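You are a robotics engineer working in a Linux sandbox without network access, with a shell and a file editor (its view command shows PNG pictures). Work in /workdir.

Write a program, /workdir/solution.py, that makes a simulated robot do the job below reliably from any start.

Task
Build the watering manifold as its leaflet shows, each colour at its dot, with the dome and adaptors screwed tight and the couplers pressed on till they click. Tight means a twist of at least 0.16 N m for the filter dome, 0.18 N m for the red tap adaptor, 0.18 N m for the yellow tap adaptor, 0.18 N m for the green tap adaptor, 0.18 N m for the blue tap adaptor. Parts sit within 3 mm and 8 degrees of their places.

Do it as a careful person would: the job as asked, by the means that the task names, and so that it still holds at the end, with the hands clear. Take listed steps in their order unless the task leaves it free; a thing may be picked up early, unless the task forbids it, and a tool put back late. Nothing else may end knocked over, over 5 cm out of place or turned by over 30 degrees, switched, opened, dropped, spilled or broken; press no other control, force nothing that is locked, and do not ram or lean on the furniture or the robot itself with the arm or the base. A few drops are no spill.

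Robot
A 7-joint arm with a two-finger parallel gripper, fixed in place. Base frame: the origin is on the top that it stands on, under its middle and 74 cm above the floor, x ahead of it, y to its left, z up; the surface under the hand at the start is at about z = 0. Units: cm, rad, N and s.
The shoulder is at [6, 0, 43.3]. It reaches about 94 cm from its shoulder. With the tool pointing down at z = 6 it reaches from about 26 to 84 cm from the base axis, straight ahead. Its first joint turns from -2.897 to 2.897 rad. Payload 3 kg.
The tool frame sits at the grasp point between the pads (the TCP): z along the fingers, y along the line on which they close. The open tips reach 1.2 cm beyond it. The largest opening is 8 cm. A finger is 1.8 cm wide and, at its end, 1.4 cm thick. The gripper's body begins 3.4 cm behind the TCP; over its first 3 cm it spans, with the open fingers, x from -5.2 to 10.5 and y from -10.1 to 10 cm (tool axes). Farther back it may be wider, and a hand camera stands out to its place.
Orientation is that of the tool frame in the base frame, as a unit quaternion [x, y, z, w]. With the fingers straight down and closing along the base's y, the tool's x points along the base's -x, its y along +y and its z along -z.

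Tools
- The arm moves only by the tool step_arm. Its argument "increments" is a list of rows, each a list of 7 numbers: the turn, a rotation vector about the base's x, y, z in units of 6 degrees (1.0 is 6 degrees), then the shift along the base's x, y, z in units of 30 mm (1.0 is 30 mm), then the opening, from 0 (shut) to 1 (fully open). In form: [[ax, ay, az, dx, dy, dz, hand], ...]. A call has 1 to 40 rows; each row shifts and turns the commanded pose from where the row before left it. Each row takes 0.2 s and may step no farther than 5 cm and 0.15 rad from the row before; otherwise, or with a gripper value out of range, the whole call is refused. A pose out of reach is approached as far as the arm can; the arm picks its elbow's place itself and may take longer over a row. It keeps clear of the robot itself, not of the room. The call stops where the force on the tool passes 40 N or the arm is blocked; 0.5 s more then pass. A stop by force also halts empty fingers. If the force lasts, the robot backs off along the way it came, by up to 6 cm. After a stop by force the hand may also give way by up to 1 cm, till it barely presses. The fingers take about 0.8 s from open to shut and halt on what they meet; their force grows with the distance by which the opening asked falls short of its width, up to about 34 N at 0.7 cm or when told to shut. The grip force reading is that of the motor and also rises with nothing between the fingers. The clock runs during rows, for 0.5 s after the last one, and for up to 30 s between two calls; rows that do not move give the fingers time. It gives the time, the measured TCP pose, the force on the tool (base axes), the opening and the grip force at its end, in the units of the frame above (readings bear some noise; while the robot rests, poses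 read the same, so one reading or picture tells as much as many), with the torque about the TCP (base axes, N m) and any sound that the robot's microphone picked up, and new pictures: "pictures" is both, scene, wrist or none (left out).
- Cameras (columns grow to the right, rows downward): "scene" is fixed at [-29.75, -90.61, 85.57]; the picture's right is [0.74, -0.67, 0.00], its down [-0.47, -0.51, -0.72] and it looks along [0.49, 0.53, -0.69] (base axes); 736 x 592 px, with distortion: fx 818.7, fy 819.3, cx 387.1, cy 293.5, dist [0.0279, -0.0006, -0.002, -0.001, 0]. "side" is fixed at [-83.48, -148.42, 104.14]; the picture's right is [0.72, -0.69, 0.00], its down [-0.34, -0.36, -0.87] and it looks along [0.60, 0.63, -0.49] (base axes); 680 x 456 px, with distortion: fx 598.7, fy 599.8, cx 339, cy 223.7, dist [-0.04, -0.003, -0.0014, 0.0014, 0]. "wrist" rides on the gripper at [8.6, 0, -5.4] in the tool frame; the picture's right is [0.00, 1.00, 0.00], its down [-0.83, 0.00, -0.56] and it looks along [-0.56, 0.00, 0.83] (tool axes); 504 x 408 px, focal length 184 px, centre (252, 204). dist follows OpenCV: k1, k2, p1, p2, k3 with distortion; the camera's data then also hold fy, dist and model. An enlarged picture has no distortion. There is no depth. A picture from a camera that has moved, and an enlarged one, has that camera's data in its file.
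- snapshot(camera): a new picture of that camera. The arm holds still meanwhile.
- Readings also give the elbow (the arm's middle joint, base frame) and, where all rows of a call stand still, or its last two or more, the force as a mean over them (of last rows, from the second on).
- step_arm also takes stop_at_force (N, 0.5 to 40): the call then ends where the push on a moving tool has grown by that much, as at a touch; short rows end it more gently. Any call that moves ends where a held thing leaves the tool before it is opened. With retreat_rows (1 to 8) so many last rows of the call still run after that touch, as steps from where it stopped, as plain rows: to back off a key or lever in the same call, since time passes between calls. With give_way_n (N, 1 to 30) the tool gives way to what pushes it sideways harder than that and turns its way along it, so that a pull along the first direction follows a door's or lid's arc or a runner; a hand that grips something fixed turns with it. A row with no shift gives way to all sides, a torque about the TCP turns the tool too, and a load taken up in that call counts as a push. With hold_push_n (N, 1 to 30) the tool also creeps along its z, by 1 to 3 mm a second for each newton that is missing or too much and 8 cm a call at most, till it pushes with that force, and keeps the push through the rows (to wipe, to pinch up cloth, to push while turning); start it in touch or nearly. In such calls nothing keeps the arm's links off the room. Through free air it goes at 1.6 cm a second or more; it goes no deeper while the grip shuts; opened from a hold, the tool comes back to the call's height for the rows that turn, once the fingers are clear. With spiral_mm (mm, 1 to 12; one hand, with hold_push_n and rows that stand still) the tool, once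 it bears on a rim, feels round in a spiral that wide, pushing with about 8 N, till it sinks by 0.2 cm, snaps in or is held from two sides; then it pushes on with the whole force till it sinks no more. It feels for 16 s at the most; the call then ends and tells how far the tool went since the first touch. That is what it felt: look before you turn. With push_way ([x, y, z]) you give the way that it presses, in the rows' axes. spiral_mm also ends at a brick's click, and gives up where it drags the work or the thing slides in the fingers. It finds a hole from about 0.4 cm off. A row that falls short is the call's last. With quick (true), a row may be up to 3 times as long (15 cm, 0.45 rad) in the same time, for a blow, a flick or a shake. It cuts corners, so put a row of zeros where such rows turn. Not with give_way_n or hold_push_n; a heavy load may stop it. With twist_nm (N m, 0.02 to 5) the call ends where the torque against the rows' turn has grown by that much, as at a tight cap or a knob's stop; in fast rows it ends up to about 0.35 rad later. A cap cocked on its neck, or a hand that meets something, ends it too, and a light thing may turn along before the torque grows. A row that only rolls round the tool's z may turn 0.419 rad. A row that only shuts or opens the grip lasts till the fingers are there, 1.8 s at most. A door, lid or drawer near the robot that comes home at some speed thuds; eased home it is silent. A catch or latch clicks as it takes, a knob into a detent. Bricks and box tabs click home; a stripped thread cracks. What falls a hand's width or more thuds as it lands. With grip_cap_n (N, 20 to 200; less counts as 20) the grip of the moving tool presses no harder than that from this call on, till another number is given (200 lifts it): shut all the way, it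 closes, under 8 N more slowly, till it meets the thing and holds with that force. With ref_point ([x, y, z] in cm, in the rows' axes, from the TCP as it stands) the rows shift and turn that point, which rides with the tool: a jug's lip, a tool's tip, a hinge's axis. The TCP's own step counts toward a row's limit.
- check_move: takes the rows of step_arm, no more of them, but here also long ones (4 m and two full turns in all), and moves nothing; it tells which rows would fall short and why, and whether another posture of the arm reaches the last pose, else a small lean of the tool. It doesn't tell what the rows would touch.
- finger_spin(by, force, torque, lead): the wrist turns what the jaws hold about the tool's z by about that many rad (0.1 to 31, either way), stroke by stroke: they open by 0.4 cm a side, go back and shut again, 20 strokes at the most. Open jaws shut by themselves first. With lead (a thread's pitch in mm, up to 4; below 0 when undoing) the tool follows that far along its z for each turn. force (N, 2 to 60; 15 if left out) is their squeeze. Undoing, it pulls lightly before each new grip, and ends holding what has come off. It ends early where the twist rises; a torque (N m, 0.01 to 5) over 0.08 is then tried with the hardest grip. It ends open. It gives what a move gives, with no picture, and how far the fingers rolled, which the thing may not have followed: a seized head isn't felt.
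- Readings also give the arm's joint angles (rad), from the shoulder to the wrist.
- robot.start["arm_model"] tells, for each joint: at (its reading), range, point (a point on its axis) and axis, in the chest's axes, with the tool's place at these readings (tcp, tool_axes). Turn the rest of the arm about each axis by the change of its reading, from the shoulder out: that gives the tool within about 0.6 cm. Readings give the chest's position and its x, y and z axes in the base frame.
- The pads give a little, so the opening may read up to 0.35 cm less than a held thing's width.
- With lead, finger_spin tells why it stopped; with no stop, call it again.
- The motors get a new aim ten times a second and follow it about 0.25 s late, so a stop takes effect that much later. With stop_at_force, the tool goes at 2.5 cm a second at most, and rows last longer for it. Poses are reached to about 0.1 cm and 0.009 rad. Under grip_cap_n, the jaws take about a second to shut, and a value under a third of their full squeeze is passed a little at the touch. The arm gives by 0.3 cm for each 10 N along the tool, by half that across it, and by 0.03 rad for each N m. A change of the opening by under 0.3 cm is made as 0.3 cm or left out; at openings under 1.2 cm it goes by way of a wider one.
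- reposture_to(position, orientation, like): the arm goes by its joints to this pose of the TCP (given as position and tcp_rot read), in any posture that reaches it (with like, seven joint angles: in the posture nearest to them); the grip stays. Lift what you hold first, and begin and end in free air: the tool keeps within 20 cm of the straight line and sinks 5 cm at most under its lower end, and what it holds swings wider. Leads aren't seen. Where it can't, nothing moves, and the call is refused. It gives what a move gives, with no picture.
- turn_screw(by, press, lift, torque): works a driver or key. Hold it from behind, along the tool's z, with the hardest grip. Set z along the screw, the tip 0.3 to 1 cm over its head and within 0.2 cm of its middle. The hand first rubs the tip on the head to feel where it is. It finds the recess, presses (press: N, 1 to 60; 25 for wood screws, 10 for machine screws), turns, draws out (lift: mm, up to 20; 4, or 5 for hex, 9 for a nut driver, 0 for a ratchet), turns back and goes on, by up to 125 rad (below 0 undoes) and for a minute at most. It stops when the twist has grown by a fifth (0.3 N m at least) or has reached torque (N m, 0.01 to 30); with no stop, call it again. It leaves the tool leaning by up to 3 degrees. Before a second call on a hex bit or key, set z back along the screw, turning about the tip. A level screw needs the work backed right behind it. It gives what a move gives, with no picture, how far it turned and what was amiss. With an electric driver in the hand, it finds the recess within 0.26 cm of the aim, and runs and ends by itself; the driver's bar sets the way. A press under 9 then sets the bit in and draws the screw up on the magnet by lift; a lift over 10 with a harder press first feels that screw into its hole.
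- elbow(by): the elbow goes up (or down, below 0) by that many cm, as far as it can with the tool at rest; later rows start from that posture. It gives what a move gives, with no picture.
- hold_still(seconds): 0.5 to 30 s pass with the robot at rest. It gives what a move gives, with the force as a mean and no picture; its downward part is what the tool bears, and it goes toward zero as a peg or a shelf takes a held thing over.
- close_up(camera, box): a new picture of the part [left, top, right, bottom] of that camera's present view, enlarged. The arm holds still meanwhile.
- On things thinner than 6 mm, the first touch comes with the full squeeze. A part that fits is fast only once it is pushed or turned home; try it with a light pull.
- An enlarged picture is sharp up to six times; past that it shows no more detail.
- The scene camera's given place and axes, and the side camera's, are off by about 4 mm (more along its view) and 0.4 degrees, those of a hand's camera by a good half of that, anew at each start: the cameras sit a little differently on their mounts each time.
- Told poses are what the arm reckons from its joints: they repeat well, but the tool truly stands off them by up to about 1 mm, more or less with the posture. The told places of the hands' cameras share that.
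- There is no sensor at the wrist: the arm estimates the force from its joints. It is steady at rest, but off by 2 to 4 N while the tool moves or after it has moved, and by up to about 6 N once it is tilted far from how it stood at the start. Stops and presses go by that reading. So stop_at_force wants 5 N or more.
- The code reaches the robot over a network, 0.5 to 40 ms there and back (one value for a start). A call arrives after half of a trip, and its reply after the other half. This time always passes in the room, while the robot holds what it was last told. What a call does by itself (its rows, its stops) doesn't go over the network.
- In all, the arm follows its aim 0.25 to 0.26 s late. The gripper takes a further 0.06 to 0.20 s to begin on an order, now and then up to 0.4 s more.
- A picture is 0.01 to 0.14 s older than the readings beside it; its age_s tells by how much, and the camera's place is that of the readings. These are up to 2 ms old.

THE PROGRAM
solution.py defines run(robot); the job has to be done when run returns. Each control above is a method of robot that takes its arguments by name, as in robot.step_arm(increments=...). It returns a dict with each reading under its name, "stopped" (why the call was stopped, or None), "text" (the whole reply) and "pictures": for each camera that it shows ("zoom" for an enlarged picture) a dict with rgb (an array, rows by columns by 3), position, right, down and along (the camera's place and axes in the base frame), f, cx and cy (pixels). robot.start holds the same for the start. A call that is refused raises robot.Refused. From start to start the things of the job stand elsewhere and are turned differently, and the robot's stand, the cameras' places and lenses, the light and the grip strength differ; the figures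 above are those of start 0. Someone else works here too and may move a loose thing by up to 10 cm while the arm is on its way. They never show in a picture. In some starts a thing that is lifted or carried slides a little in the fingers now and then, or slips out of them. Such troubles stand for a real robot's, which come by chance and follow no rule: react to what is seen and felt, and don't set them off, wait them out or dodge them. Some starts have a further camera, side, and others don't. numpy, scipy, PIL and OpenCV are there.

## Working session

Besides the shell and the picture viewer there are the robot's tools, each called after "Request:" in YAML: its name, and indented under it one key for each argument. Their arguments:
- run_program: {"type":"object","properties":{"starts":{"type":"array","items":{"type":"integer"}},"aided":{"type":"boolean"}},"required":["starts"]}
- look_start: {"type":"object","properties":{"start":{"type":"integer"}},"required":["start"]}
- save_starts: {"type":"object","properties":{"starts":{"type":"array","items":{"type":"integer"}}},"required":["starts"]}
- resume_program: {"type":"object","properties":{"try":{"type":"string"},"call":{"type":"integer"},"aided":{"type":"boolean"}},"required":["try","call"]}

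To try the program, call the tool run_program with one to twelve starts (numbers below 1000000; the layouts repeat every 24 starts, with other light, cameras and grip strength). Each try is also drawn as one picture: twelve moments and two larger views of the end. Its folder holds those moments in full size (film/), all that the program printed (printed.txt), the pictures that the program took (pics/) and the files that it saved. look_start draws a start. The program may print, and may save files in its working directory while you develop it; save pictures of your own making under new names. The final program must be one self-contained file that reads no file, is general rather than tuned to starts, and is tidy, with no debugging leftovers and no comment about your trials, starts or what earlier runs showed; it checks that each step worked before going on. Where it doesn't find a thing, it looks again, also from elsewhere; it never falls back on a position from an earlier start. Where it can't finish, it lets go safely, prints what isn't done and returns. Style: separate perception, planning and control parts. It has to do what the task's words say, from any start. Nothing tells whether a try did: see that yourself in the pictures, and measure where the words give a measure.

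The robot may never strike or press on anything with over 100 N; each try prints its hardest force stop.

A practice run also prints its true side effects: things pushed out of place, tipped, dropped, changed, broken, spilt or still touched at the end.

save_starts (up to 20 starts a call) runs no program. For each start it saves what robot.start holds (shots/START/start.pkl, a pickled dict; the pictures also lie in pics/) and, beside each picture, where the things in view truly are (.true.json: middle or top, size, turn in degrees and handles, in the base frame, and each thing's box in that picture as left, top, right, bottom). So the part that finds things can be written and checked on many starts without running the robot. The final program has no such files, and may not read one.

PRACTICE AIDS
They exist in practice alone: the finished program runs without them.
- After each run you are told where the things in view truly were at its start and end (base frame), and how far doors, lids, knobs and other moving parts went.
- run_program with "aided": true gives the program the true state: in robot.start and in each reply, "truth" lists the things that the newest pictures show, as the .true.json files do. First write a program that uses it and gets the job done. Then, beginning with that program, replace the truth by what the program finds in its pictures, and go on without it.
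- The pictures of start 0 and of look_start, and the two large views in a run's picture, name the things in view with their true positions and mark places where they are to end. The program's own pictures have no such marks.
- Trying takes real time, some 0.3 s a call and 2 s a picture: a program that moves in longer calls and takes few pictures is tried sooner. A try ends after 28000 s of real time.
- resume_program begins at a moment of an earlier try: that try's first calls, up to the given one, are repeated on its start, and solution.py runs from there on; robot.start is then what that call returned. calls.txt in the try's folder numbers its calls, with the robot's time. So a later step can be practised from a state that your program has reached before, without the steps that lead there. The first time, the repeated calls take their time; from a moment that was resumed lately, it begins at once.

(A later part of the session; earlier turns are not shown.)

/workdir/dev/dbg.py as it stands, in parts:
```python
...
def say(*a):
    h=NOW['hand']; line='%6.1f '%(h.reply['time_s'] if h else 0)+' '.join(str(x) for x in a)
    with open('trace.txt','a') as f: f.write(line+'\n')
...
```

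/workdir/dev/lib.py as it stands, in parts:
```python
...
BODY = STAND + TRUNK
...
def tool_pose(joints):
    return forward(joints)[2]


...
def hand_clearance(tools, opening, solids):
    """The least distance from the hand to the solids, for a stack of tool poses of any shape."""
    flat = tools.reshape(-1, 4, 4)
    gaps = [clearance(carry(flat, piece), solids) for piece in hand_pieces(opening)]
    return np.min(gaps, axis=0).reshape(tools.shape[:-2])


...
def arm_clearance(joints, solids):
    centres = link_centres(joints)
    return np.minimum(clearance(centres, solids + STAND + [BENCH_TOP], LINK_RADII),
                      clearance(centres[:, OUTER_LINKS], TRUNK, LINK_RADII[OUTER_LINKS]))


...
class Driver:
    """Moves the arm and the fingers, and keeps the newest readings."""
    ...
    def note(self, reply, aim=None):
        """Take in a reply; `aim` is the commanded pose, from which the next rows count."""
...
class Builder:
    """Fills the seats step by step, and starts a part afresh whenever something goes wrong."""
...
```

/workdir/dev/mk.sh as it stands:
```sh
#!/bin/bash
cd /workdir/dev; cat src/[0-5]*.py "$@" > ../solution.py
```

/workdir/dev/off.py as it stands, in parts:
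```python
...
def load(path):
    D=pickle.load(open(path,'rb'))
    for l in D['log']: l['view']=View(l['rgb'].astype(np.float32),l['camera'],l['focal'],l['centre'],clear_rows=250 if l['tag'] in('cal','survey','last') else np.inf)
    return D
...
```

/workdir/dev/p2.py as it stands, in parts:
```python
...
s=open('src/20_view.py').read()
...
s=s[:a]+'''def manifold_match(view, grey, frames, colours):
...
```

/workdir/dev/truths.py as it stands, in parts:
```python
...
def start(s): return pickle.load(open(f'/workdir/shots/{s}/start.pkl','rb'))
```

```bash
cd /workdir/dev; cat src/22_parts.py; cat dbg.py
```

```text
# ======================================================================================
# Perception: the parts
# ======================================================================================

@cache
def material(shape):
    """A raster over (height, radius), 50 cells a cm, of what lies well inside a shape."""
    mirrored = np.vstack([shape.profile, shape.profile[::-1] * (-1, 1)])
    raster = np.zeros((int(shape.length * 50) + 51, 400), np.uint8)
    cv2.fillPoly(raster, [np.round(mirrored * 50 + (200, 25)).astype(np.int32)], 1)
    return cv2.erode(raster, np.ones((5, 5), np.uint8))[:, 200:] > 0


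class Sketch:
    """What an eye sees of a shape at a pose: points along its edges and spread over its faces."""

    AROUND = 36

    def __init__(self, shape, frame, eye, occluders=()):
        self.shape, self.frame, self.occluders = shape, frame, occluders
        self.eye = carry(inverse(frame), eye)
        self.bearing = np.arctan2(self.eye[1], self.eye[0])
        self.runs = np.diff(shape.profile, axis=0)
        self.normals = unit(self.runs[:, ::-1] * (1, -1))
        self.angles = self.bearing + (np.arange(self.AROUND) + 0.5) * 2 * np.pi / self.AROUND

    @staticmethod
    def turned(spots, angles):
        return np.stack(np.broadcast_arrays(spots[..., 0] * np.cos(angles), spots[..., 0] * np.sin(angles),
                                            spots[..., 1]), axis=-1)

    def facing(self, points, faces):
        return np.sum(self.turned(self.normals[faces, None], self.angles) * unit(self.eye - points), axis=-1)

    def in_sight(self, points):
        raster = material(self.shape)
        steps = np.linspace(0.04, 1, 26)[:, None] * np.hypot(self.shape.length, 2 * self.shape.radius)
        along = points[:, None] + steps * unit(self.eye - points)[:, None]
        rows = np.clip(along[..., 2] * 50 + 25.5, 0, len(raster) - 1).astype(int)
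        columns = np.minimum(np.hypot(along[..., 0], along[..., 1]) * 50 + 0.5, raster.shape[1] - 1).astype(int)
        return ~raster[rows, columns].any(axis=1) & ~hidden(carry(self.frame, self.eye), carry(self.frame, points),
                                                            self.occluders)

    def edges(self):
        """Points, directions and weighted lengths of the visible edges, in the part's frame."""
        corners = np.arange(1, len(self.runs))
        points = self.turned(self.shape.profile[corners, None], self.angles)
        below, above = self.facing(points, corners - 1) > 0, self.facing(points, corners) > 0
        paints = np.array([corner[2] for corner in self.shape.outline])
        bend = 1 - np.sum(self.normals[corners - 1] * self.normals[corners], axis=1)
        plain = np.where(paints[corners - 1] != paints[corners], 1.0, 0.45 * np.minimum(bend, 1))
        weights = np.where(below ^ above, 1.0, (below & above) * plain[:, None])
        weights = weights * self.shape.profile[corners, :1] * 2 * np.pi / self.AROUND
        directions = np.broadcast_to(self.turned(X[:2], self.angles + np.pi / 2), points.shape)
        pieces = [(points[weights > 0], directions[weights > 0], weights[weights > 0]), *self.flanks()]
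        points, directions, weights = map(np.concatenate, zip(*pieces))
        seen = self.in_sight(points)
        slant = np.linalg.norm(np.cross(directions, unit(self.eye - points)), axis=-1)
        return points[seen], directions[seen], (weights * slant)[seen]

    def flanks(self):
        """The lines along which the round faces turn away from the eye."""
        for start, run, normal in zip(self.shape.profile, self.runs, self.normals):
            grazing = (start @ normal - normal[1] * self.eye[2]) / (normal[0] * np.hypot(*self.eye[:2]) + 1e-9)
            if normal[0] > 0.1 and abs(grazing) < 1:
                spots, share = self.along_face(start, run, 0.25)
                for angle in self.bearing + np.arccos(grazing) * np.array([-1, 1]):
                    yield (self.turned(spots, angle), np.tile(unit(self.turned(run, angle)), (len(spots), 1)),
                           np.full(len(spots), share))

    @staticmethod
    def along_face(start, run, spacing):
        count = int(np.linalg.norm(run) / spacing) + 1
        return start + (np.arange(count)[:, None] + 0.5) / count * run, np.linalg.norm(run) / count

    def faces(self):
        """Points, paints and apparent areas on the visible faces, in the part's frame."""
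        bands = [(face, spot, share) for face in range(len(self.runs))
                 for spots, share in [self.along_face(self.shape.profile[face], self.runs[face], 0.6)] for spot in spots]
        faces, spots, shares = map(np.array, zip(*bands))
        points = self.turned(spots[:, None], self.angles)
        areas = self.facing(points, faces) * (spots[:, 0] * shares)[:, None] * 2 * np.pi / self.AROUND
        paints = np.repeat([PAINTS.index(self.shape.outline[face][2]) for face in faces], self.AROUND)
        upward = (self.turned(self.normals[faces, None], self.angles) @ self.frame[2, :3]).ravel()
        points, areas = points.reshape(-1, 3), areas.ravel()
        white = np.flatnonzero(paints == PAINTS.index('white'))
        paints[white[self.in_shade(points[white]) | (upward[white] < 0.6)]] = PAINTS.index('grey')
        seen = np.flatnonzero(areas > 0)
        seen = seen[self.in_sight(points[seen])]
        return points[seen], paints[seen], areas[seen]

    def in_shade(self, points):
        points = carry(self.frame, points)
        return hidden(points + 6 * Z, points, self.occluders if len(points) else ())


PAINTS = ('own', 'orange', 'black', 'white', 'light', 'pale', 'grey', 'dim')


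def paint_evidence(tints, colour):
    """For each paint, how much each pixel speaks for it rather than for the bench: -1 to 1."""
    vivid = ramp(tints.saturation, 0.2, 0.35)
    bright = ramp(tints.whiteness, 0, 1) * (1 - vivid)
    bluish = ramp(tints.saturation, 0.015, 0.04) * tints.near_hue(-150, 40)
    own = tints.vivid(colour) if colour else 0 * vivid
    return np.array([2 * own - 1,
                     1.5 * tints.vivid('orange') - 0.5,
                     1.5 * ramp(tints.light, 0.7, 0.45) * (1 - vivid) - 0.5,
                     1.3 * bright - 0.3 - 0.7 * vivid,
                     0.5 * bright - vivid,
                     ramp(tints.whiteness, 0, 0.7) * (1 - vivid) * (1 + 0.5 * bluish) - 0.5,
                     -vivid,
                     0 * vivid], np.float32)


class Fitter:
    """Finds the pose of a part in a small piece of a view."""

    BINS = 8
    EDGE_WORTH = 0.6

    def __init__(self, view, target, radius, scale, grey=None, occluders=()):
        self.patch = view.patch(target, radius, scale)
        self.scale, self.occluders = scale, list(occluders)
        self.grey = self.bench_grey() if grey is None else grey
        self.tints = Tints(self.patch.rgb, self.grey)
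        smooth = cv2.GaussianBlur(np.log(self.patch.rgb / self.grey + 0.25), (0, 0), 1.0)
        self.slopes = [np.nan_to_num(cv2.Sobel(smooth, -1, dx, 1 - dx, scale=1 / 8)) for dx in (1, 0)]

    def bench_grey(self):
        bare = ~hidden(self.patch.eye, self.patch.on_level(self.patch.pixels[::4, ::4], 0.05), self.occluders)
        return usual_grey(self.patch.rgb[::4, ::4][bare] if bare.mean() > 0.15 else self.patch.rgb)

    def contrast(self, slopes, normals):
        """How plain an edge with these normals is, from 0 to 1."""
        across = np.linalg.norm(slopes[0] * normals[..., :1] + slopes[1] * normals[..., 1:], axis=-1)
        along = np.linalg.norm(slopes[1] * normals[..., :1] - slopes[0] * normals[..., 1:], axis=-1)
        return np.maximum(across - 0.7 * along, 0)

    @cached_property
    def edge_evidence(self):
        angles = np.arange(self.BINS) * np.pi / self.BINS
        contrast = np.array([self.contrast(self.slopes, np.array([np.cos(a), np.sin(a)], np.float32)) for a in angles])
        return np.array([cv2.dilate(layer / (layer + 0.04), np.ones((2, 2))) for layer in contrast]) - 0.3

    def edge_pixels(self, sketch):
        points, directions, weights = sketch.edges()
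        pixels = self.patch.project(carry(sketch.frame, points))
        ahead = unit(self.patch.project(carry(sketch.frame, points + 0.01 * directions)) - pixels)
        return points, pixels, ahead[:, ::-1] * (1, -1), weights

    def agreement(self, shape, frame, evidence, shifts=np.zeros((1, 2), int)):
        """The evidence for a pose under each shift in pixels, and the most that there could be."""
        def gather(layers, which, pixels, weights):
            places = np.clip(np.nan_to_num(pixels).astype(int) + shifts[:, None], 0, self.patch.size[0] - 1)
            return layers[which, places[..., 1], places[..., 0]] @ weights

        sketch = Sketch(shape, frame, self.patch.eye, self.occluders)
        points, paints, areas = sketch.faces()
        _, pixels, normals, weights = self.edge_pixels(sketch)
        bins = np.round(np.arctan2(normals[:, 1], normals[:, 0]) * self.BINS / np.pi).astype(int) % self.BINS
        total = (gather(evidence, paints, self.patch.project(carry(frame, points)), areas)
                 + self.EDGE_WORTH * gather(self.edge_evidence, bins, pixels, weights))
        most = areas @ np.array([1, 1, 1, 1, 0.5, 1, 0, 0])[paints] + self.EDGE_WORTH * 0.6 * weights.sum()
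        return total, most + 0.2

    def refine(self, shape, frame, freedoms, reaches=(0.3, 0.2, 0.12, 0.08)):
        """Draw a pose onto the picture's edges. A freedom is a shift and a turn about the part's middle."""
        freedoms = np.array(freedoms, float)
        for reach in reaches:
            points, pixels, normals, weights = self.edge_pixels(Sketch(shape, frame, self.patch.eye, self.occluders))
            if len(points) < 12:
                break
            gaps, plainness = self.nearest_edges(pixels, normals, reach)
            middle, points = carry(frame, shape.middle), carry(frame, points)
            moved = points + 0.01 * (freedoms[:, None, :3] + np.cross(freedoms[:, None, 3:], points - middle))
            rates = np.sum((self.patch.project(moved) - pixels) * normals, axis=-1).T / (0.01 * self.scale)
            change = np.zeros(len(freedoms))
            for spread in (reach, reach / 2, reach / 3):
                trust = weights * plainness / (1 + ((gaps - rates @ change) / spread) ** 2) ** 2
                change = np.linalg.solve(rates.T * trust @ rates + 0.004 * np.eye(len(change)), rates.T * trust @ gaps)
            shift, turn = np.split(change @ freedoms, 2)
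            frame = pose(Rotation.from_rotvec(turn).as_matrix(), middle + shift) @ shifted(frame, -middle)
        return frame

    def nearest_edges(self, pixels, normals, reach):
        """How far along each normal the likeliest edge lies, in cm, and how plain it is."""
        offsets = np.linspace(-reach, reach, 2 * int(reach * self.scale) + 5)
        places = pixels[:, None] + offsets[:, None] * self.scale * normals[:, None]
        contrast = np.nan_to_num(self.contrast([lookup(slope, places) for slope in self.slopes], normals[:, None]))
        before, middle, after = contrast[:, :-2], contrast[:, 1:-1], contrast[:, 2:]
        worth = (middle >= np.maximum(before, after)) * middle / (middle + 0.04) * np.exp(-(offsets[1:-1] / reach) ** 2)
        best = np.arange(len(pixels)), worth.argmax(axis=1)
        between = (after[best] - before[best]) / (2 * (2 * middle[best] - before[best] - after[best]) + 1e-9)
        return offsets[1:-1][best[1]] + np.clip(between, -0.5, 0.5) * (offsets[1] - offsets[0]), worth[best]

    def on_edges(self, shape, frame, reach):
        """How well the edges of a shape at a pose lie on those of the picture, from 0 to 1."""
        _, pixels, normals, weights = self.edge_pixels(Sketch(shape, frame, self.patch.eye, self.occluders))
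        return weights @ self.nearest_edges(pixels, normals, reach)[1] / (weights.sum() + 1) if len(weights) else 0.0

    def candidates(self, shape, colour, frames, reach, keep):
        """The best of these poses, each with the best shift across the view: (evidence, pose, shift in px)."""
        steps = np.arange(-int(reach * self.scale), int(reach * self.scale) + 1, max(int(0.14 * self.scale), 1))
        shifts = np.array(list(product(steps, steps)))
        evidence, found = paint_evidence(self.tints, colour), []
        for frame in frames:
            total, _ = self.agreement(shape, frame, evidence, shifts)
            found.append((total.max(), frame, shifts[total.argmax()]))
        return sorted(found, key=lambda candidate: -candidate[0])[:keep]

    def moved(self, shape, frame, pixel):
        """A pose shifted on its level till the part's middle is seen at a pixel."""
        middle = carry(frame, shape.middle)
        return shifted(frame, self.patch.on_level(pixel, middle[2]) - middle)

    def judge(self, shape, colour, frame):
        total, most = self.agreement(shape, frame, paint_evidence(self.tints, colour))
        return total[0], Part(shape, colour, frame, total[0] / (most + 0.1 * shape.length * shape.radius))


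# Freedoms of a fit, each a shift and a turn.
ON_BENCH = np.array([(1, 0, 0, 0, 0, 0), (0, 1, 0, 0, 0, 0), (0, 0, 0, 0, 0, 0.5)])


def in_the_way(eye, target, radius, solids):
    """Those of the solids that may hide something within a radius of the target."""
    line = np.linspace(eye, target, 30)
    return [solid for solid in solids if (solid.distance(line) < np.linspace(1, radius + 1, 30)).any()]


def identify(view, target, shapes, colour, solids, level=0.0):
    """The part of one of these shapes that best explains what rests on a level near the line of sight to a target."""
    occluders = in_the_way(view.eye, target, 6.0, solids)
    rough = Fitter(view, target, 7.0, 14, occluders=occluders)
    found = []
    for shape in shapes:
        frames = [rough.moved(shape, shape.resting(target, np.radians(tilt), heading, level), rough.patch.centre)
                  for tilt in shape.rests for heading in (np.arange(0, 2 * np.pi, np.pi / 12) if tilt % 180 else [0])]
        for _, frame, shift in rough.candidates(shape, colour, frames, 1.2 + 0.3 * shape.length, 5):
            frame = rough.moved(shape, frame, rough.patch.centre + shift)
            found.append(rough.judge(shape, colour, rough.refine(shape, frame, ON_BENCH, (0.35, 0.2))))
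    found.sort(key=lambda candidate: -candidate[0])
    fine = Fitter(view, target, 7.0, 28, rough.grey, occluders)
    return max((fine.judge(part.shape, colour, fine.refine(part.shape, part.pose, ON_BENCH, (0.2, 0.12, 0.08)))
                for _, part in found[:4]), key=lambda candidate: candidate[0])[1]


def fit_in_hand(view, tool, held, opening, grey):
    """A held part, given and returned in the tool's frame, as it has slid or turned between the pads."""
    shape, frame = held.shape, tool @ held.pose
    fitter = Fitter(view, carry(frame, shape.middle), shape.length / 2 + 3, 36, grey, hand_solids(tool, opening))
    _, closing, along = tool[:3, :3].T
    pivot = carry(tool, PAD_CENTRE * Z) - carry(frame, shape.middle)
    freedoms = [np.r_[along, 0, 0, 0], 0.3 * np.r_[np.cross(pivot, closing), closing]]
    starts = [tool @ pose(spin(Y, pitch), (0, 0, slide)) @ held.pose
              for pitch in np.linspace(-0.4, 0.4, 5) for slide in np.linspace(-1.2, 1.2, 13)]
    starts = [frame] + sorted(starts, key=lambda start: -fitter.on_edges(shape, start, 0.15))[:4]
    frames = [fitter.refine(shape, start, freedoms, (0.15, 0.1, 0.08)) for start in starts]
    matches = np.array([fitter.on_edges(shape, frame, 0.08) for frame in frames])
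    best = (matches + 0.06 * (np.arange(len(frames)) == 0)).argmax()
    return replace(held, pose=inverse(tool) @ frames[best], match=matches[best])


def fit_on_seat(view, part, solids, grey):
    """A part that should sit on its seat, at the height at which it is seen."""
    shape = part.shape
    fitter = Fitter(view, part.middle, shape.length / 2 + 3, 36, grey, in_the_way(view.eye, part.middle, 4, solids))
    starts = [shifted(part.pose, height * Z) for height in np.arange(-0.3, 2.4, 0.15)]
    freedoms = np.diag([0.1, 0.1, 1, 0, 0, 0])[:3]
    return max((fitter.judge(shape, part.colour, fitter.refine(shape, start, freedoms, (0.15, 0.1, 0.08)))
                for _, start, _ in fitter.candidates(shape, part.colour, starts, 0, 3)),
               key=lambda candidate: candidate[0])[1]




# ---- development harness ----
import pickle, time, traceback
np.set_printoptions(precision=2, suppress=True, linewidth=200)
LIMIT=3000; LOG=[]; NOW={'hand':None,'truth':[]}
def say(*a):
    h=NOW['hand']; line='%6.1f '%(h.reply['time_s'] if h else 0)+' '.join(str(x) for x in a)
    with open('trace.txt','a') as f: f.write(line+'\n')
def short(p): return '%s %s %s t%d m%.2f'%(p.colour or '',p.shape.name.split()[-1],p.middle,round(np.degrees(p.tilt)),p.match)
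def true_near(p,middle=None):
    m=p.middle if middle is None else middle
    T=[t for t in NOW['truth'] if p.shape.name in t['name'] and (p.colour or '') in t['name']]
    return min(T,key=lambda t:np.linalg.norm(t['centre']-m),default=None)
def wrap(owner,name,after=None,before=None):
    old=getattr(owner,name) if not isinstance(owner,dict) else owner[name]
    def new(*a,**k):
        if before: before(*a,**k)
        try: r=old(*a,**k)
        except Trouble as e:
            if not getattr(e,'said',0): e.said=1; say('TROUBLE in',name,':',e,'| tool',NOW['hand'].tool[:3,3],'w',NOW['hand'].width)
            raise
        if after: after(r,*a,**k)
        return r
    if isinstance(owner,dict): owner[name]=new
    else: setattr(owner,name,new)
def keep(tag,view,**k):
    v=replace(view,rgb=cv2.imencode('.jpg',view.rgb.astype(np.uint8),[1,97,cv2.IMWRITE_JPEG_SAMPLING_FACTOR,cv2.IMWRITE_JPEG_SAMPLING_FACTOR_444])[1]).__dict__
    LOG.append(dict(tag=tag,view=v,t=NOW['hand'].reply['time_s'],truth=NOW['truth'],**k)); return len(LOG)-1
def pd(p): return dict(shape=p.shape.name,colour=p.colour,pose=p.pose,match=p.match)
def sd(S): return [(s.pose,s.half,s.margin) for s in S]
def a_identify(r,view,target,shapes,colour,solids,level=0.0,**k):
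    n=keep('identify',view,target=target,shapes=[s.name for s in shapes],colour=colour,solids=sd(solids),level=level,part=pd(r)); t=true_near(r)
    say('  #%d identify'%n,short(r),'d%.0f'%np.linalg.norm(view.eye-target),('err %s tilt %d dyaw %.0f'%(r.middle-t['centre'],t['tilt'],np.degrees(wrapped(np.arctan2(r.axis[1],r.axis[0])-np.radians(t['yaw'])))*(5<t['tilt']<175))) if t else '')
def pitch_of(p): return np.degrees(np.arctan2(p.axis[0],-p.axis[2]))
def a_inhand(r,view,tool,held,opening,grey):
    n=keep('hand',view,tool=tool,held=pd(held),opening=opening,grey=grey,part=pd(r)); t=true_near(r,carry(tool,r.middle))
    say('  #%d in hand'%n,'thought',held.middle,'seen',r.middle-held.middle,'pitch %.1f m%.2f w%.2f'%(pitch_of(r),r.match,opening),('true %s tilt %d'%(carry(inverse(tool),t['centre'])-held.middle,t['tilt'])) if t else '')
def a_seat(r,view,part,solids,grey):
    n=keep('seat',view,nominal=pd(part),solids=sd(solids),grey=grey,part=pd(r)); t=true_near(r)
    say('  #%d on seat'%n,r.middle-part.middle,'m%.2f'%r.match,('true %s tilt %d'%(t['centre']-part.middle,t['tilt'])) if t else '')
G=globals()
wrap(Scout,'views_of_dots',lambda r,s,d: say('  #%d..'%[keep('cal',v,manifold=s.world.manifold) for pair in r for v in pair][0],'dots from',d,[len(find_dots(c,s.world.manifold,0.8)) for w,c in r]))
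wrap(G,'identify',a_identify); wrap(G,'fit_in_hand',a_inhand); wrap(G,'fit_on_seat',a_seat)
wrap(G,'fit_manifold',lambda r,m,s,with_mount=False: say('  manifold',r[0][:3,3],'%.2f'%np.degrees(yaw_of(r[0])),'n',len(s),'misfit %.3f'%r[2],*((r[1][:3,3],) if with_mount else ())))
wrap(Overview,'spots',lambda r,o: say('  #%d overview'%keep('overview',o.view,manifold=o.world.manifold,bench=o.world.bench),len(r),'spots'))
wrap(Scout,'survey',lambda r,s: say('survey:',len(s.world.loose),'parts; block',bool(s.world.block)))
wrap(Scout,'look_round',before=lambda s,p,side=None: say(' look round',p))
wrap(Scout,'check_manifold',lambda r,s,sh: r>0.15 and say('  manifold moved %.2f'%r))
wrap(Builder,'fill',lambda r,s,seat: say('DONE',seat),lambda s,seat: say('SEAT',seat))
wrap(Builder,'next_move',lambda r,s,seat: say(' move',short(r.part),'open',r.opening,'skew %.0f'%np.degrees(np.arcsin(abs(r.pick.tool[:3,1]@r.part.axis))),'z',r.pick.tool[:3,2],'cost %.1f'%r.pick.cost,*(('to',r.place.tool[:3,3],'%.1f'%r.place.cost) if r.place else ())))
wrap(Builder,'pick',lambda r,s,m: say(' picked' if r else ' NOT AS PLANNED','w',s.hand.width))
wrap(Hand,'touch',lambda r,s,g,expected=0: (r>0 or expected>0.3) and say('  touch left %.2f'%r,'at',s.tool[:3,3],'lateral',(s.tool[:3,3]-g[:3,3])[:2]))
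wrap(Hand,'feel_for_bore',lambda r,s: say('  SPIRAL',s.tool[:3,3],s.reply['stopped'],s.reply['text'][-300:].replace('\n','; ')))
wrap(Hand,'press',lambda r,s,until: say('  pressed',s.tool[:3,3],s.sounds))
wrap(Hand,'shove',lambda r,s: say('  SHOVE',s.tool[:3,3],s.sounds))
TW=[]
wrap(Driver,'roll',lambda r,s,*a,**k: TW.append(s.twist))
def a_screw(r,s,home,seat): say('  screwed',r,'free',np.array(TW[:12]),'then',np.array(TW[12:]),'force',s.force); TW.clear()
wrap(Hand,'screw',a_screw)
wrap(Hand,'resists_pull',lambda r,s: say('  PULL',r))
for n in ('set_down','approach','lower','fasten','recover','free_hand','put_away','reach_for','fetch'): wrap(Builder,n)
wrap(Hand,'travel')
def a_note(r,s,reply,aim=None):
    NOW['hand']=s
    st=reply.get('stopped')
    if reply['time_s']>LIMIT: raise KeyError('time guard')
    if st and 'as much as was asked' not in st: say('  STOP',st[:110],s.tool[:3,3])
    if reply.get('heard') and 'snap' not in str(reply['heard']): say('  HEARD',reply['heard'])
wrap(Driver,'note',a_note)
class Spy:
    def __init__(s,r): s.r=r; s.start=r.start; s.Refused=r.Refused
    def __getattr__(s,n):
        f=getattr(s.r,n)
        def g(*a,**k):
            try: r=f(*a,**k)
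            except s.r.Refused as e: say('  REFUSED',n,str(e)[:90]); raise
            if r.get('pictures') and 'truth' in r: NOW['truth']=r['truth']
            return r
        return g
plain_run=run
def run(robot):
    t0=time.time()
    try: plain_run(Spy(robot))
    except Exception: say(traceback.format_exc()); print(traceback.format_exc()[-1200:])
    finally:
        pickle.dump(LOG,open('log.pkl','wb')); say('real %.0f s'%(time.time()-t0))
```

```bash
cd /workdir; ls; ls tries | tail -12; d=$(ls -d tries/023*start3); head -30 $d/trace.txt | cut -c1-220; sed -n 1,22p $d/calls.txt | cut -c1-330
```

```text
dev
pics
runs
shots
solution.py
start0ls: cannot access 'tries': No such file or directory
ls: cannot access 'tries/023*start3': No such file or directory
head: cannot open '/trace.txt' for reading: No such file or directory
sed: can't read /calls.txt: No such file or directory
```

```bash
cd /workdir/dev; cat t29.py; cat t30.py; cat logs.py; cat sub.py lib.sh stop2.py
```

```text
from logs import *
import sys
def fit2(manifold,S,per=0.05,noise=0.008,rot=0.004,tr=0.25):
    ids=sorted({id(v) for v,_,_ in S})
    def unpack(x): return manifold@pose(spin(Z,x[3]),x[:3]),pose(Rotation.from_rotvec(x[7:10]).as_matrix(),x[4:7]),x[10:].reshape(-1,3)
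    def mis(x):
        F,E,D=unpack(x)
        return np.array([(replace(v,camera=shifted(v.camera@E,D[ids.index(id(v))])).project(carry(F,DOTS[n]))-p)*np.linalg.norm(carry(F,DOTS[n])-v.eye)/v.focal for v,n,p in S])
    lee=np.array([5,5,.002,.2]+[tr]*3+[rot]*3+[per]*3*len(ids))
    x=least_squares(lambda x:np.r_[mis(x).ravel()/noise,x/lee],0*lee,x_scale=lee).x
    return *unpack(x),np.abs(mis(x)).max()
for f in sorted(glob.glob('/workdir/runs/023*/log.pkl')):
    L=read(f); C=[l for l in L if l['tag']=='cal']
    if not C: continue
    M=C[0]['manifold']; V=[view_of(l) for l in C[1::2]]
    S=[(v,n,p) for v in V for n,c,p in find_dots(v,M,0.8)]
    F0,E0,m0=fit_manifold(M,S,True); W=World(F0,None)
    S2=[(v,n,p) for v,n,p in S if not hidden(v.eye,carry(F0,DOTS[n]+ring(DOT_RADIUS+.1,.05,12)),W.pipework()).any()]
    print(f.split('/')[3],len(S),len(S2))
    for name,(F,E,*r) in dict(old=(F0,E0,m0),clean=fit_manifold(M,S2,True),new=fit2(M,S2),new2=fit2(M,S2,0.03,0.01)).items():
        R=[]
        for l in L:
            if l['tag']!='identify': continue
            p=part_of(l['part']); T=[t for t in l['truth'] if p.shape.name in t['name'] and np.linalg.norm(t['centre']-p.middle)<0.6]
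            cam=l['raw']['camera']
            if not T or np.linalg.norm(cam[:3,3]-p.middle)>20: continue
            c2=cam@inverse(E0)@E; d=c2[:3,:3]@cam[:3,:3].T@(p.middle-cam[:3,3]); m=c2[:3,3]+d*(p.middle[2]-c2[2,3])/d[2]
            e=m-T[0]['centre']; y=unit(cam[:3,0]*(1,1,0)); R.append((e@np.cross(y,-Z),e@y))
        print('   ',name,E[:3,3],np.degrees(Rotation.from_matrix(E[:3,:3]).as_rotvec()),'misfit %.3f'%r[-1],'err',len(R),np.mean(R,0),np.std(R,0), len(r)>1 and np.abs(r[0]).max().round(2))
from logs import *
from truths import *
L=read('023_start2'); o=[l for l in L if l['tag']=='overview'][-1]; S=start(2)
W=World(o['manifold'],o['bench']); W.seats=seats_in_order(COLOURS)
for s in W.seats[:5]: s.filled=True
W.block=box(flat_pose(34.5,-61.3,0),(-4.5,-4.5,0),(4.5,4.5,1.8))
p=Part(INSERT,None,INSERT.resting((54.24,-65.65),0,0)); W.loose=[p]
class R: start=S
tool=pose(Rotation.from_quat(S['tcp_rot']).as_matrix(),S['position'])
K=Kinematics(S['arm_model']); P=Planner(K,Eyes(R,tool),W); q=np.array(S['joint angles'])
print('bench',carry(inverse(W.bench),p.middle))
for g in chain([top_grasps(p)],side_grasps(p),skew_grasps(p)):
    ok=np.isfinite(g.costs); T=g.tools[ok]; sol=W.solids(without=p)
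    room=hand_clearance(T,g.opening,sol+BODY)
    c0=K.solve(T[:,None],[])[1]; c1=K.solve(T[:,None],sol)[1]
    D=P.descents(g,p,q,True)
    print(g.tilt,g.opening,ok.sum(),'room',(room>.35).sum(),'reach',np.isfinite(c0).sum(),np.isfinite(c1).sum(),'both',(np.isfinite(c1)&(room>.35)).sum(),'descents',len(D),'max tilt',np.degrees(np.arccos(-T[:,2,2])).max().round())
from off import *
SH={s.name:s for s in (SCREEN,DOME,INSERT,ADAPTOR,COUPLER)}
def part_of(d): return Part(SH[d['shape']],d['colour'],d['pose'],d['match'])
def solids_of(l): return [Solid(*s) for s in l['solids']]
def read(run):
    L=pickle.load(open(glob.glob(f'/workdir/runs/{run}*/log.pkl')[0] if '/' not in run else run,'rb'))
    for l in L:
        if isinstance(l.get('view'),dict): l['raw']=l.pop('view')
    return L
def view_of(l):
    v=dict(l['raw']); v['rgb']=cv2.imdecode(v['rgb'],1).astype(np.float32); return View(**v)
def show(l,size=300,radius=None,part=None,lines=True):
    v=view_of(l); p=part or part_of(l['part'])
    if l['tag']=='hand' and part is None: p=replace(p,pose=l['tool']@p.pose)
    r=radius or p.shape.length*0.75
    if lines: return draw(v,p,size,r)
    return np.nan_to_num(v.patch(p.middle,r,size/2/r).rgb).clip(0,255).astype(np.uint8)
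if __name__=='__main__':
    import sys
    L=read(sys.argv[1]); N=[int(a) for a in sys.argv[2:]]
    sheet([show(L[n],280,lines=k) for k in (False,True) for n in N],min(len(N),7),'m1.png')
def sub(f,a,b,n=1):
    f='/workdir/dev/'+f
    s=open(f).read(); assert s.count(a)>=1,(f,a); open(f,'w').write(s.replace(a,b) if n==0 else s.replace(a,b,n))
#!/bin/bash
cd /workdir/dev; cat src/*.py > lib.py
_fill=Builder.fill
def fill2(s,seat):
    _fill(s,seat)
    if seat.shape is DOME: raise KeyError('enough')
Builder.fill=fill2
```

```bash
cd /workdir; ls runs | tail -12; d=$(ls -d runs/023*start3); head -14 $d/trace.txt | cut -c1-220; sed -n 1,20p $d/calls.txt | cut -c1-330; d=$(ls -d runs/023*start37); grep -n -B6 -m1 REFUSED $d/trace.txt | cut -c1-200; grep -n -i -m4 -B3 refus $d/calls.txt | cut -c1-330; grep -c REFUSED runs/0*/trace.txt | grep -v ':0'
```

```text
021_start3
021_start4
021_start5
021_start6
023_start1
023_start2
023_start3
023_start33
023_start37
023_start5
023_start6
023_start8
  13.5   REFUSED reposture_to it found no way there; nothing moved
  15.0   REFUSED reposture_to it found no way there; nothing moved
  15.0   REFUSED reposture_to it found no way there; nothing moved
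  15.9   REFUSED reposture_to it found no way there; nothing moved
  17.2   REFUSED reposture_to it found no way there; nothing moved
  17.2   REFUSED reposture_to it found no way there; nothing moved
  17.2   REFUSED reposture_to it found no way there; nothing moved
  18.3   REFUSED reposture_to it found no way there; nothing moved
  18.3   REFUSED reposture_to it found no way there; nothing moved
  19.0   REFUSED reposture_to it found no way there; nothing moved
  19.0   REFUSED reposture_to it found no way there; nothing moved
  19.8   REFUSED reposture_to it found no way there; nothing moved
  19.8   REFUSED reposture_to it found no way there; nothing moved
  20.5   REFUSED reposture_to it found no way there; nothing moved
1 1.8 s step_arm
2 4.5 s reposture_to
3 5.2 s step_arm
4 5.2 s snapshot
5 5.5 s close_up
6 7.1 s reposture_to
7 7.8 s step_arm
8 7.8 s snapshot
9 8.0 s close_up
10 10.1 s reposture_to
11 10.8 s step_arm
12 10.8 s snapshot
13 11.1 s close_up
14 13.5 s reposture_to
15 15.0 s reposture_to
16 15.9 s reposture_to
17 17.2 s step_arm
18 18.3 s step_arm
19 19.0 s step_arm
20 19.8 s step_arm
22- 106.4   #27 overview 6 spots
23- 106.4 survey: 14 parts; block True
24- 106.4 SEAT filter screen
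25- 106.4  move  screen [ 3.1  29.13  3.  ] t0 m0.73 open 4.5 skew 0 z [ 0.  0. -1.] cost 1.7
26- 113.5   #28 identify  screen [ 3.18 29.03  3.  ] t0 m0.74 d16 err [-0.02  0.03  0.  ] tilt 0 dyaw -0
27- 122.9  picked w 2.51
28: 126.5   REFUSED reposture_to it found no way there; nothing moved
runs/023_start3/trace.txt:977
runs/023_start37/trace.txt:977
```

```bash
cd /workdir/dev; cat > stop_ref.py <<'EOF'
_g=Driver.go_by_joints
N=[0]
def g2(s,j):
    say('   leg',s.joints,'->',j,'tool',tool_pose(j)[:3,3],tool_pose(j)[:3,2])
    tool=tool_pose(j)
    try: s.note(s.robot.reposture_to(position=tool[:3, 3].tolist(), like=j.tolist(),orientation=Rotation.from_matrix(tool[:3, :3]).as_quat().tolist()), tool)
    except s.robot.Refused:
        for share in (0.1,0.2,0.3,0.4,0.5,0.6,0.7,0.8,0.9,1.0):
            k=(1-share)*np.array(N[-1] if len(N)>1 else s.joints)+share*j
            if len(N)==1: N.append(s.joints.copy())
            t=tool_pose(k)
            try:
                s.note(s.robot.reposture_to(position=t[:3, 3].tolist(), like=k.tolist(),orientation=Rotation.from_matrix(t[:3, :3]).as_quat().tolist()), t); say('    ok',k,s.joints,t[:3,3],'arm %.1f hand %.1f'%(arm_clearance(k[None],[])[0],hand_clearance(t,s.width,BODY)))
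            except s.robot.Refused: say('    no',k,t[:3,3],'arm %.1f hand %.1f'%(arm_clearance(k[None],[])[0],hand_clearance(t,s.width,BODY)))
        raise KeyError('enough')
Driver.go_by_joints=g2
_fill=Builder.fill
def fill2(s,seat):
    _fill(s,seat); raise KeyError('enough')
Builder.fill=fill2
EOF
./mk.sh dbg.py stop_ref.py; python -c "
import pickle; S=pickle.load(open('../shots/3/start.pkl','rb')); print(S['arm_model']['range'])"
```

```text
[[-2.86234, 2.86234], [-1.72788, 1.72788], [-2.86234, 2.86234], [0.10472, 3.03687], [-2.86234, 2.86234], [-0.57596, 3.12414], [-3.64774, 2.07694]]
```

Request:
run_program:
  starts: [3,37]
  aided: true

```text
start 3: the program ran to its end; ended at 19 s after 25 calls; force stops 0; side effects: none; picture: runs/024_start3/film.png
truly, at the start (base frame, cm): watering manifold middle [40.1, 3.0, 3.8], turned -90.0 degrees; filter screen middle [13.3, 40.8, 3.0], turned -97.0 degrees; flow insert middle [30.4, 6.7, 1.3], turned -43.0 degrees; flow insert middle [11.7, -31.2, 1.3], turned 79.0 degrees; flow insert middle [21.1, -28.4, 1.3], turned -29.0 degrees; flow insert middle [50.1, -19.1, 1.3], turned 143.0 degrees; filter dome middle [39.0, 46.1, 2.4], turned 119.0 degrees; red tap adaptor middle [21.7, 23.9, 2.5], turned -176.0 degrees; red hose coupler middle [22.6, -20.7, 1.5], turned -25.0 degrees; yellow tap adaptor middle [28.5, 15.4, 1.6], turned 75.0 degrees; yellow hose coupler middle [24.5, -3.8, 1.5], turned -33.0 degrees; green tap adaptor middle [23.7, 40.5, 1.6], turned -136.0 degrees; green hose coupler middle [28.9, -31.6, 1.5], turned -92.0 degrees; blue hose coupler middle [23.5, -10.9, 1.5], turned 162.0 degrees; leaflet middle [56.9, 6.2, 13.3], turned -90.0 degrees; insert block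 middle [34.5, -21.3, 0.9], turned -90.0 degrees
truly, at the end (base frame, cm): watering manifold middle [40.1, 3.0, 3.8], turned -90.0 degrees; filter screen middle [13.3, 40.8, 3.0], turned -97.0 degrees; flow insert middle [30.4, 6.7, 1.3], turned -43.0 degrees; flow insert middle [11.7, -31.2, 1.3], turned 79.0 degrees; flow insert middle [21.1, -28.4, 1.3], turned -29.0 degrees; flow insert middle [50.1, -19.1, 1.3], turned 143.0 degrees; filter dome middle [39.0, 46.1, 2.4], turned 119.0 degrees; red tap adaptor middle [21.7, 23.9, 2.5], turned -176.0 degrees; red hose coupler middle [22.6, -20.7, 1.5], turned -25.0 degrees; yellow tap adaptor middle [28.5, 15.4, 1.6], turned 75.0 degrees; yellow hose coupler middle [24.5, -3.8, 1.5], turned -33.0 degrees; green tap adaptor middle [23.7, 40.5, 1.6], turned -136.0 degrees; green hose coupler middle [28.9, -31.6, 1.5], turned -92.0 degrees; blue tap adaptor middle [10.6, 25.6, 1.6], turned 33.0 degrees; blue hose coupler middle [23.5, -10.9, 1.5], turned 162.0 degrees; leaflet middle [56.9, 6.2, 13.3], turned -90.0 degrees
manifold()
    ~~~~~~~~~~~~~~~~~~~~^^
  File "solution.py", line 1803, in learn_manifold
    wides, closes = zip(*self.views_of_dots(distance))
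                         ~~~~~~~~~~~~~~~~~~^^^^^^^^^^
  File "solution.py", line 2174, in new
    try: r=old(*a,**k)
           ~~~^^^^^^^^
  File "solution.py", line 1827, in views_of_dots
    if not self.go_look(middle, distance, side=yaw_of(world.manifold) + side, outline=ring(1, 0.3, 4)):
           ~~~~~~~~~~~~^^^^^^^^^^^^^^^^^^^^^^^^^^^^^^^^^^^^^^^^^^^^^^^^^^^^^^^^^^^^^^^^^^^^^^^^^^^^^^^
  File "solution.py", line 1796, in go_look
    self.hand.travel(self.planner, joints)
    ~~~~~~~~~~~~~~~~^^^^^^^^^^^^^^^^^^^^^^
  File "solution.py", line 2174, in new
    try: r=old(*a,**k)
           ~~~^^^^^^^^
  File "solution.py", line 1660, in travel
    self.follow(planner.way(self.joints, joints, round(self.width, 1), load), 0.5 if self.held else 1.6)
    ~~~~~~~~~~~^^^^^^^^^^^^^^^^^^^^^^^^^^^^^^^^^^^^^^^^^^^^^^^^^^^^^^^^^^^^^^^^^^^^^^^^^^^^^^^^^^^^^^^^^
  File "solution.py", line 1628, in follow
    self.go_by_joints(joints)
    ~~~~~~~~~~~~~~~~~^^^^^^^^
  File "solution.py", line 2257, in g2
    raise KeyError('enough')
KeyError: 'enough'

start 37: the program ran to its end; ended at 124 s after 75 calls; force stops 0; side effects: mf screen is still touched; picture: runs/024_start37/film.png
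truly, at the start (base frame, cm): watering manifold middle [35.7, 40.5, 3.8], turned 179.0 degrees; filter screen middle [3.2, 29.0, 3.0], turned 93.0 degrees; flow insert middle [59.8, 25.9, 1.3], turned -6.0 degrees; flow insert middle [66.0, 48.2, 1.1], turned 178.0 degrees; flow insert middle [65.5, 27.0, 1.3], turned 26.0 degrees; flow insert middle [71.7, 25.1, 1.3], turned -145.0 degrees; filter dome middle [11.5, 34.5, 2.4], turned -148.0 degrees; red tap adaptor middle [18.3, 10.0, 1.6], turned -163.0 degrees; red hose coupler middle [47.4, 16.6, 1.5], turned -141.0 degrees; yellow tap adaptor middle [22.1, 21.7, 1.6], turned 141.0 degrees; yellow hose coupler middle [30.4, 24.0, 1.5], turned -56.0 degrees; green tap adaptor middle [-5.8, 26.6, 1.6], turned 17.0 degrees; green hose coupler middle [61.8, 13.5, 3.0], turned -113.0 degrees; blue tap adaptor middle [11.3, 25.2, 1.6], turned -74.0 degrees; blue hose coupler middle [37.0, 16.3, 1.5], turned 85.0 degrees; insert block middle [61.2, 40.9, 0.9], turned -2.0 degrees
truly, at the end (base frame, cm): watering manifold middle [35.7, 40.5, 3.8], turned 179.0 degrees; filter screen middle [1.9, 28.9, 12.6], turned 92.0 degrees; flow insert middle [59.8, 25.9, 1.3], turned -6.0 degrees; flow insert middle [66.0, 48.2, 1.1], turned 178.0 degrees; flow insert middle [65.5, 27.0, 1.3], turned 26.0 degrees; flow insert middle [71.7, 25.1, 1.3], turned -145.0 degrees; filter dome middle [11.5, 34.5, 2.4], turned -148.0 degrees; red tap adaptor middle [18.3, 10.0, 1.6], turned -163.0 degrees; red hose coupler middle [47.4, 16.6, 1.5], turned -141.0 degrees; yellow tap adaptor middle [22.1, 21.7, 1.6], turned 141.0 degrees; yellow hose coupler middle [30.4, 24.0, 1.5], turned -56.0 degrees; green tap adaptor middle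 [-5.8, 26.6, 1.6], turned 17.0 degrees; green hose coupler middle [61.8, 13.5, 3.0], turned -113.0 degrees; blue tap adaptor middle [11.3, 25.2, 1.6], turned -74.0 degrees; blue hose coupler middle [37.0, 16.3, 1.5], turned 85.0 degrees; leaflet middle [34.8, 57.9, 13.3], turned 0.0 degrees
~~~~^^^^^^^^^^^^
  File "solution.py", line 2146, in run
    builder.build()
    ~~~~~~~~~~~~~^^
  File "solution.py", line 1953, in build
    self.fill(seat)
    ~~~~~~~~~^^^^^^
  File "solution.py", line 2261, in fill2
    _fill(s,seat); raise KeyError('enough')
    ~~~~~^^^^^^^^
  File "solution.py", line 2174, in new
    try: r=old(*a,**k)
           ~~~^^^^^^^^
  File "solution.py", line 1964, in fill
    visit = self.approach(seat)
  File "solution.py", line 2174, in new
    try: r=old(*a,**k)
           ~~~^^^^^^^^
  File "solution.py", line 2052, in approach
    self.hand.travel(self.planner, visit.joints)
    ~~~~~~~~~~~~~~~~^^^^^^^^^^^^^^^^^^^^^^^^^^^^
  File "solution.py", line 2174, in new
    try: r=old(*a,**k)
           ~~~^^^^^^^^
  File "solution.py", line 1660, in travel
    self.follow(planner.way(self.joints, joints, round(self.width, 1), load), 0.5 if self.held else 1.6)
    ~~~~~~~~~~~^^^^^^^^^^^^^^^^^^^^^^^^^^^^^^^^^^^^^^^^^^^^^^^^^^^^^^^^^^^^^^^^^^^^^^^^^^^^^^^^^^^^^^^^^
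  File "solution.py", line 1628, in follow
    self.go_by_joints(joints)
    ~~~~~~~~~~~~~~~~~^^^^^^^^
  File "solution.py", line 2257, in g2
    raise KeyError('enough')
KeyError: 'enough'
```

```bash
cd /workdir; for s in 3 37; do grep -B2 -A22 -m1 REFUSED runs/024_start$s/trace.txt | grep -v REFUSED | cut -c1-230; echo; done
```

```text
  10.8    leg [ 0.3   0.27  0.    2.6  -0.44  0.58 -0.35] -> [-0.69  0.31  0.66  2.76 -0.83  0.48 -1.07] tool [37.28  3.01 12.86] [-0.2  -0.15 -0.97]
  13.5    leg [-0.66  0.31  0.63  2.76 -0.81  0.47 -1.08] -> [-1.67  0.36  1.32  2.92 -1.23  0.37 -1.79] tool [35.47 -0.36 16.67] [-0.  0. -1.]
  14.3     ok [-0.76  0.31  0.7   2.77 -0.86  0.46 -1.15] [-0.73  0.3   0.68  2.78 -0.85  0.45 -1.15] [36.86  2.68 12.94] arm 6.0 hand 6.0
  15.2     ok [-0.86  0.32  0.77  2.79 -0.9   0.45 -1.22] [-0.82  0.31  0.74  2.79 -0.88  0.44 -1.23] [36.57  2.38 13.16] arm 6.0 hand 6.0
  16.1     ok [-0.96  0.32  0.84  2.81 -0.94  0.44 -1.29] [-0.93  0.31  0.81  2.81 -0.92  0.43 -1.31] [36.32  2.08 13.44] arm 5.6 hand 6.0
  16.9     ok [-1.06  0.33  0.91  2.82 -0.98  0.43 -1.36] [-1.03  0.32  0.88  2.82 -0.96  0.42 -1.37] [36.12  1.78 13.77] arm 5.0 hand 6.0
  17.8     ok [-1.16  0.33  0.97  2.84 -1.02  0.42 -1.43] [-1.13  0.32  0.94  2.84 -1.    0.41 -1.45] [35.96  1.48 14.16] arm 4.4 hand 6.0
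  18.7     ok [-1.26  0.34  1.04  2.85 -1.06  0.41 -1.51] [-1.24  0.32  1.02  2.86 -1.04  0.39 -1.52] [35.83  1.16 14.59] arm 3.7 hand 6.0
  18.7     no [-1.37  0.35  1.11  2.87 -1.1   0.4  -1.58] [35.72  0.83 15.06] arm 3.1 hand 6.0
  18.7     no [-1.47  0.35  1.18  2.88 -1.14  0.39 -1.65] [35.63  0.46 15.57] arm 2.5 hand 6.0
  18.7     no [-1.57  0.36  1.25  2.9  -1.18  0.38 -1.72] [35.55  0.06 16.11] arm 1.9 hand 6.0
  18.7     no [-1.67  0.36  1.32  2.92 -1.23  0.37 -1.79] [35.47 -0.36 16.67] arm 1.3 hand 6.0
  18.7 Traceback (most recent call last):
  File "solution.py", line 2248, in g2
    try: s.note(s.robot.reposture_to(position=tool[:3, 3].tolist(), like=j.tolist(),orientation=Rotation.from_matrix(tool[:3, :3]).as_quat().tolist()), tool)
                ~~~~~~~~~~~~~~~~~~~~^^^^^^^^^^^^^^^^^^^^^^^^^^^^^^^^^^^^^^^^^^^^^^^^^^^^^^^^^^^^^^^^^^^^^^^^^^^^^^^^^^^^^^^^^^^^^^^^^^^^^^^^^^^^^^^^^^
  File "solution.py", line 2231, in g
    try: r=f(*a,**k)
           ~^^^^^^^^

 121.2    leg [ 1.25  0.26  0.16  2.91 -1.   -0.01 -2.3 ] -> [ 0.81  0.21  0.59  2.94 -0.97  0.08 -2.35] tool [ 1.82 28.88 14.55] [-0.05 -0.   -1.  ]
 122.6    leg [ 0.81  0.21  0.59  2.94 -0.98  0.07 -2.34] -> [ 0.39  0.16  1.01  2.96 -0.94  0.16 -2.39] tool [ 3.21 28.9  16.  ] [-0. -0. -1.]
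 123.4     ok [ 0.77  0.21  0.63  2.94 -0.98  0.08 -2.34] [ 0.78  0.2   0.62  2.94 -0.95  0.08 -2.36] [ 1.91 28.91 14.7 ] arm 1.8 hand 6.0
 124.2     ok [ 0.72  0.2   0.67  2.94 -0.97  0.09 -2.35] [ 0.72  0.21  0.67  2.94 -1.    0.09 -2.33] [ 2.   28.94 14.88] arm 1.8 hand 6.0
 124.2     no [ 0.68  0.2   0.71  2.94 -0.97  0.1  -2.35] [ 2.11 28.96 15.04] arm 1.8 hand 6.0
 124.2     no [ 0.64  0.19  0.76  2.95 -0.97  0.11 -2.36] [ 2.23 28.97 15.2 ] arm 1.7 hand 6.0
 124.2     no [ 0.6   0.18  0.8   2.95 -0.96  0.12 -2.36] [ 2.36 28.98 15.35] arm 1.6 hand 6.0
 124.2     no [ 0.55  0.18  0.84  2.95 -0.96  0.13 -2.37] [ 2.51 28.98 15.5 ] arm 1.5 hand 6.0
 124.2     no [ 0.51  0.17  0.88  2.95 -0.96  0.14 -2.37] [ 2.67 28.98 15.64] arm 1.4 hand 6.0
 124.2     no [ 0.47  0.17  0.92  2.96 -0.95  0.14 -2.38] [ 2.84 28.96 15.77] arm 1.3 hand 6.0
 124.2     no [ 0.43  0.16  0.96  2.96 -0.95  0.15 -2.38] [ 3.02 28.94 15.89] arm 1.2 hand 6.0
 124.2     no [ 0.39  0.16  1.01  2.96 -0.94  0.16 -2.39] [ 3.21 28.9  16.  ] arm 1.1 hand 6.0
 124.2 Traceback (most recent call last):
  File "solution.py", line 2248, in g2
    try: s.note(s.robot.reposture_to(position=tool[:3, 3].tolist(), like=j.tolist(),orientation=Rotation.from_matrix(tool[:3, :3]).as_quat().tolist()), tool)
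                ~~~~~~~~~~~~~~~~~~~~^^^^^^^^^^^^^^^^^^^^^^^^^^^^^^^^^^^^^^^^^^^^^^^^^^^^^^^^^^^^^^^^^^^^^^^^^^^^^^^^^^^^^^^^^^^^^^^^^^^^^^^^^^^^^^^^^^
```

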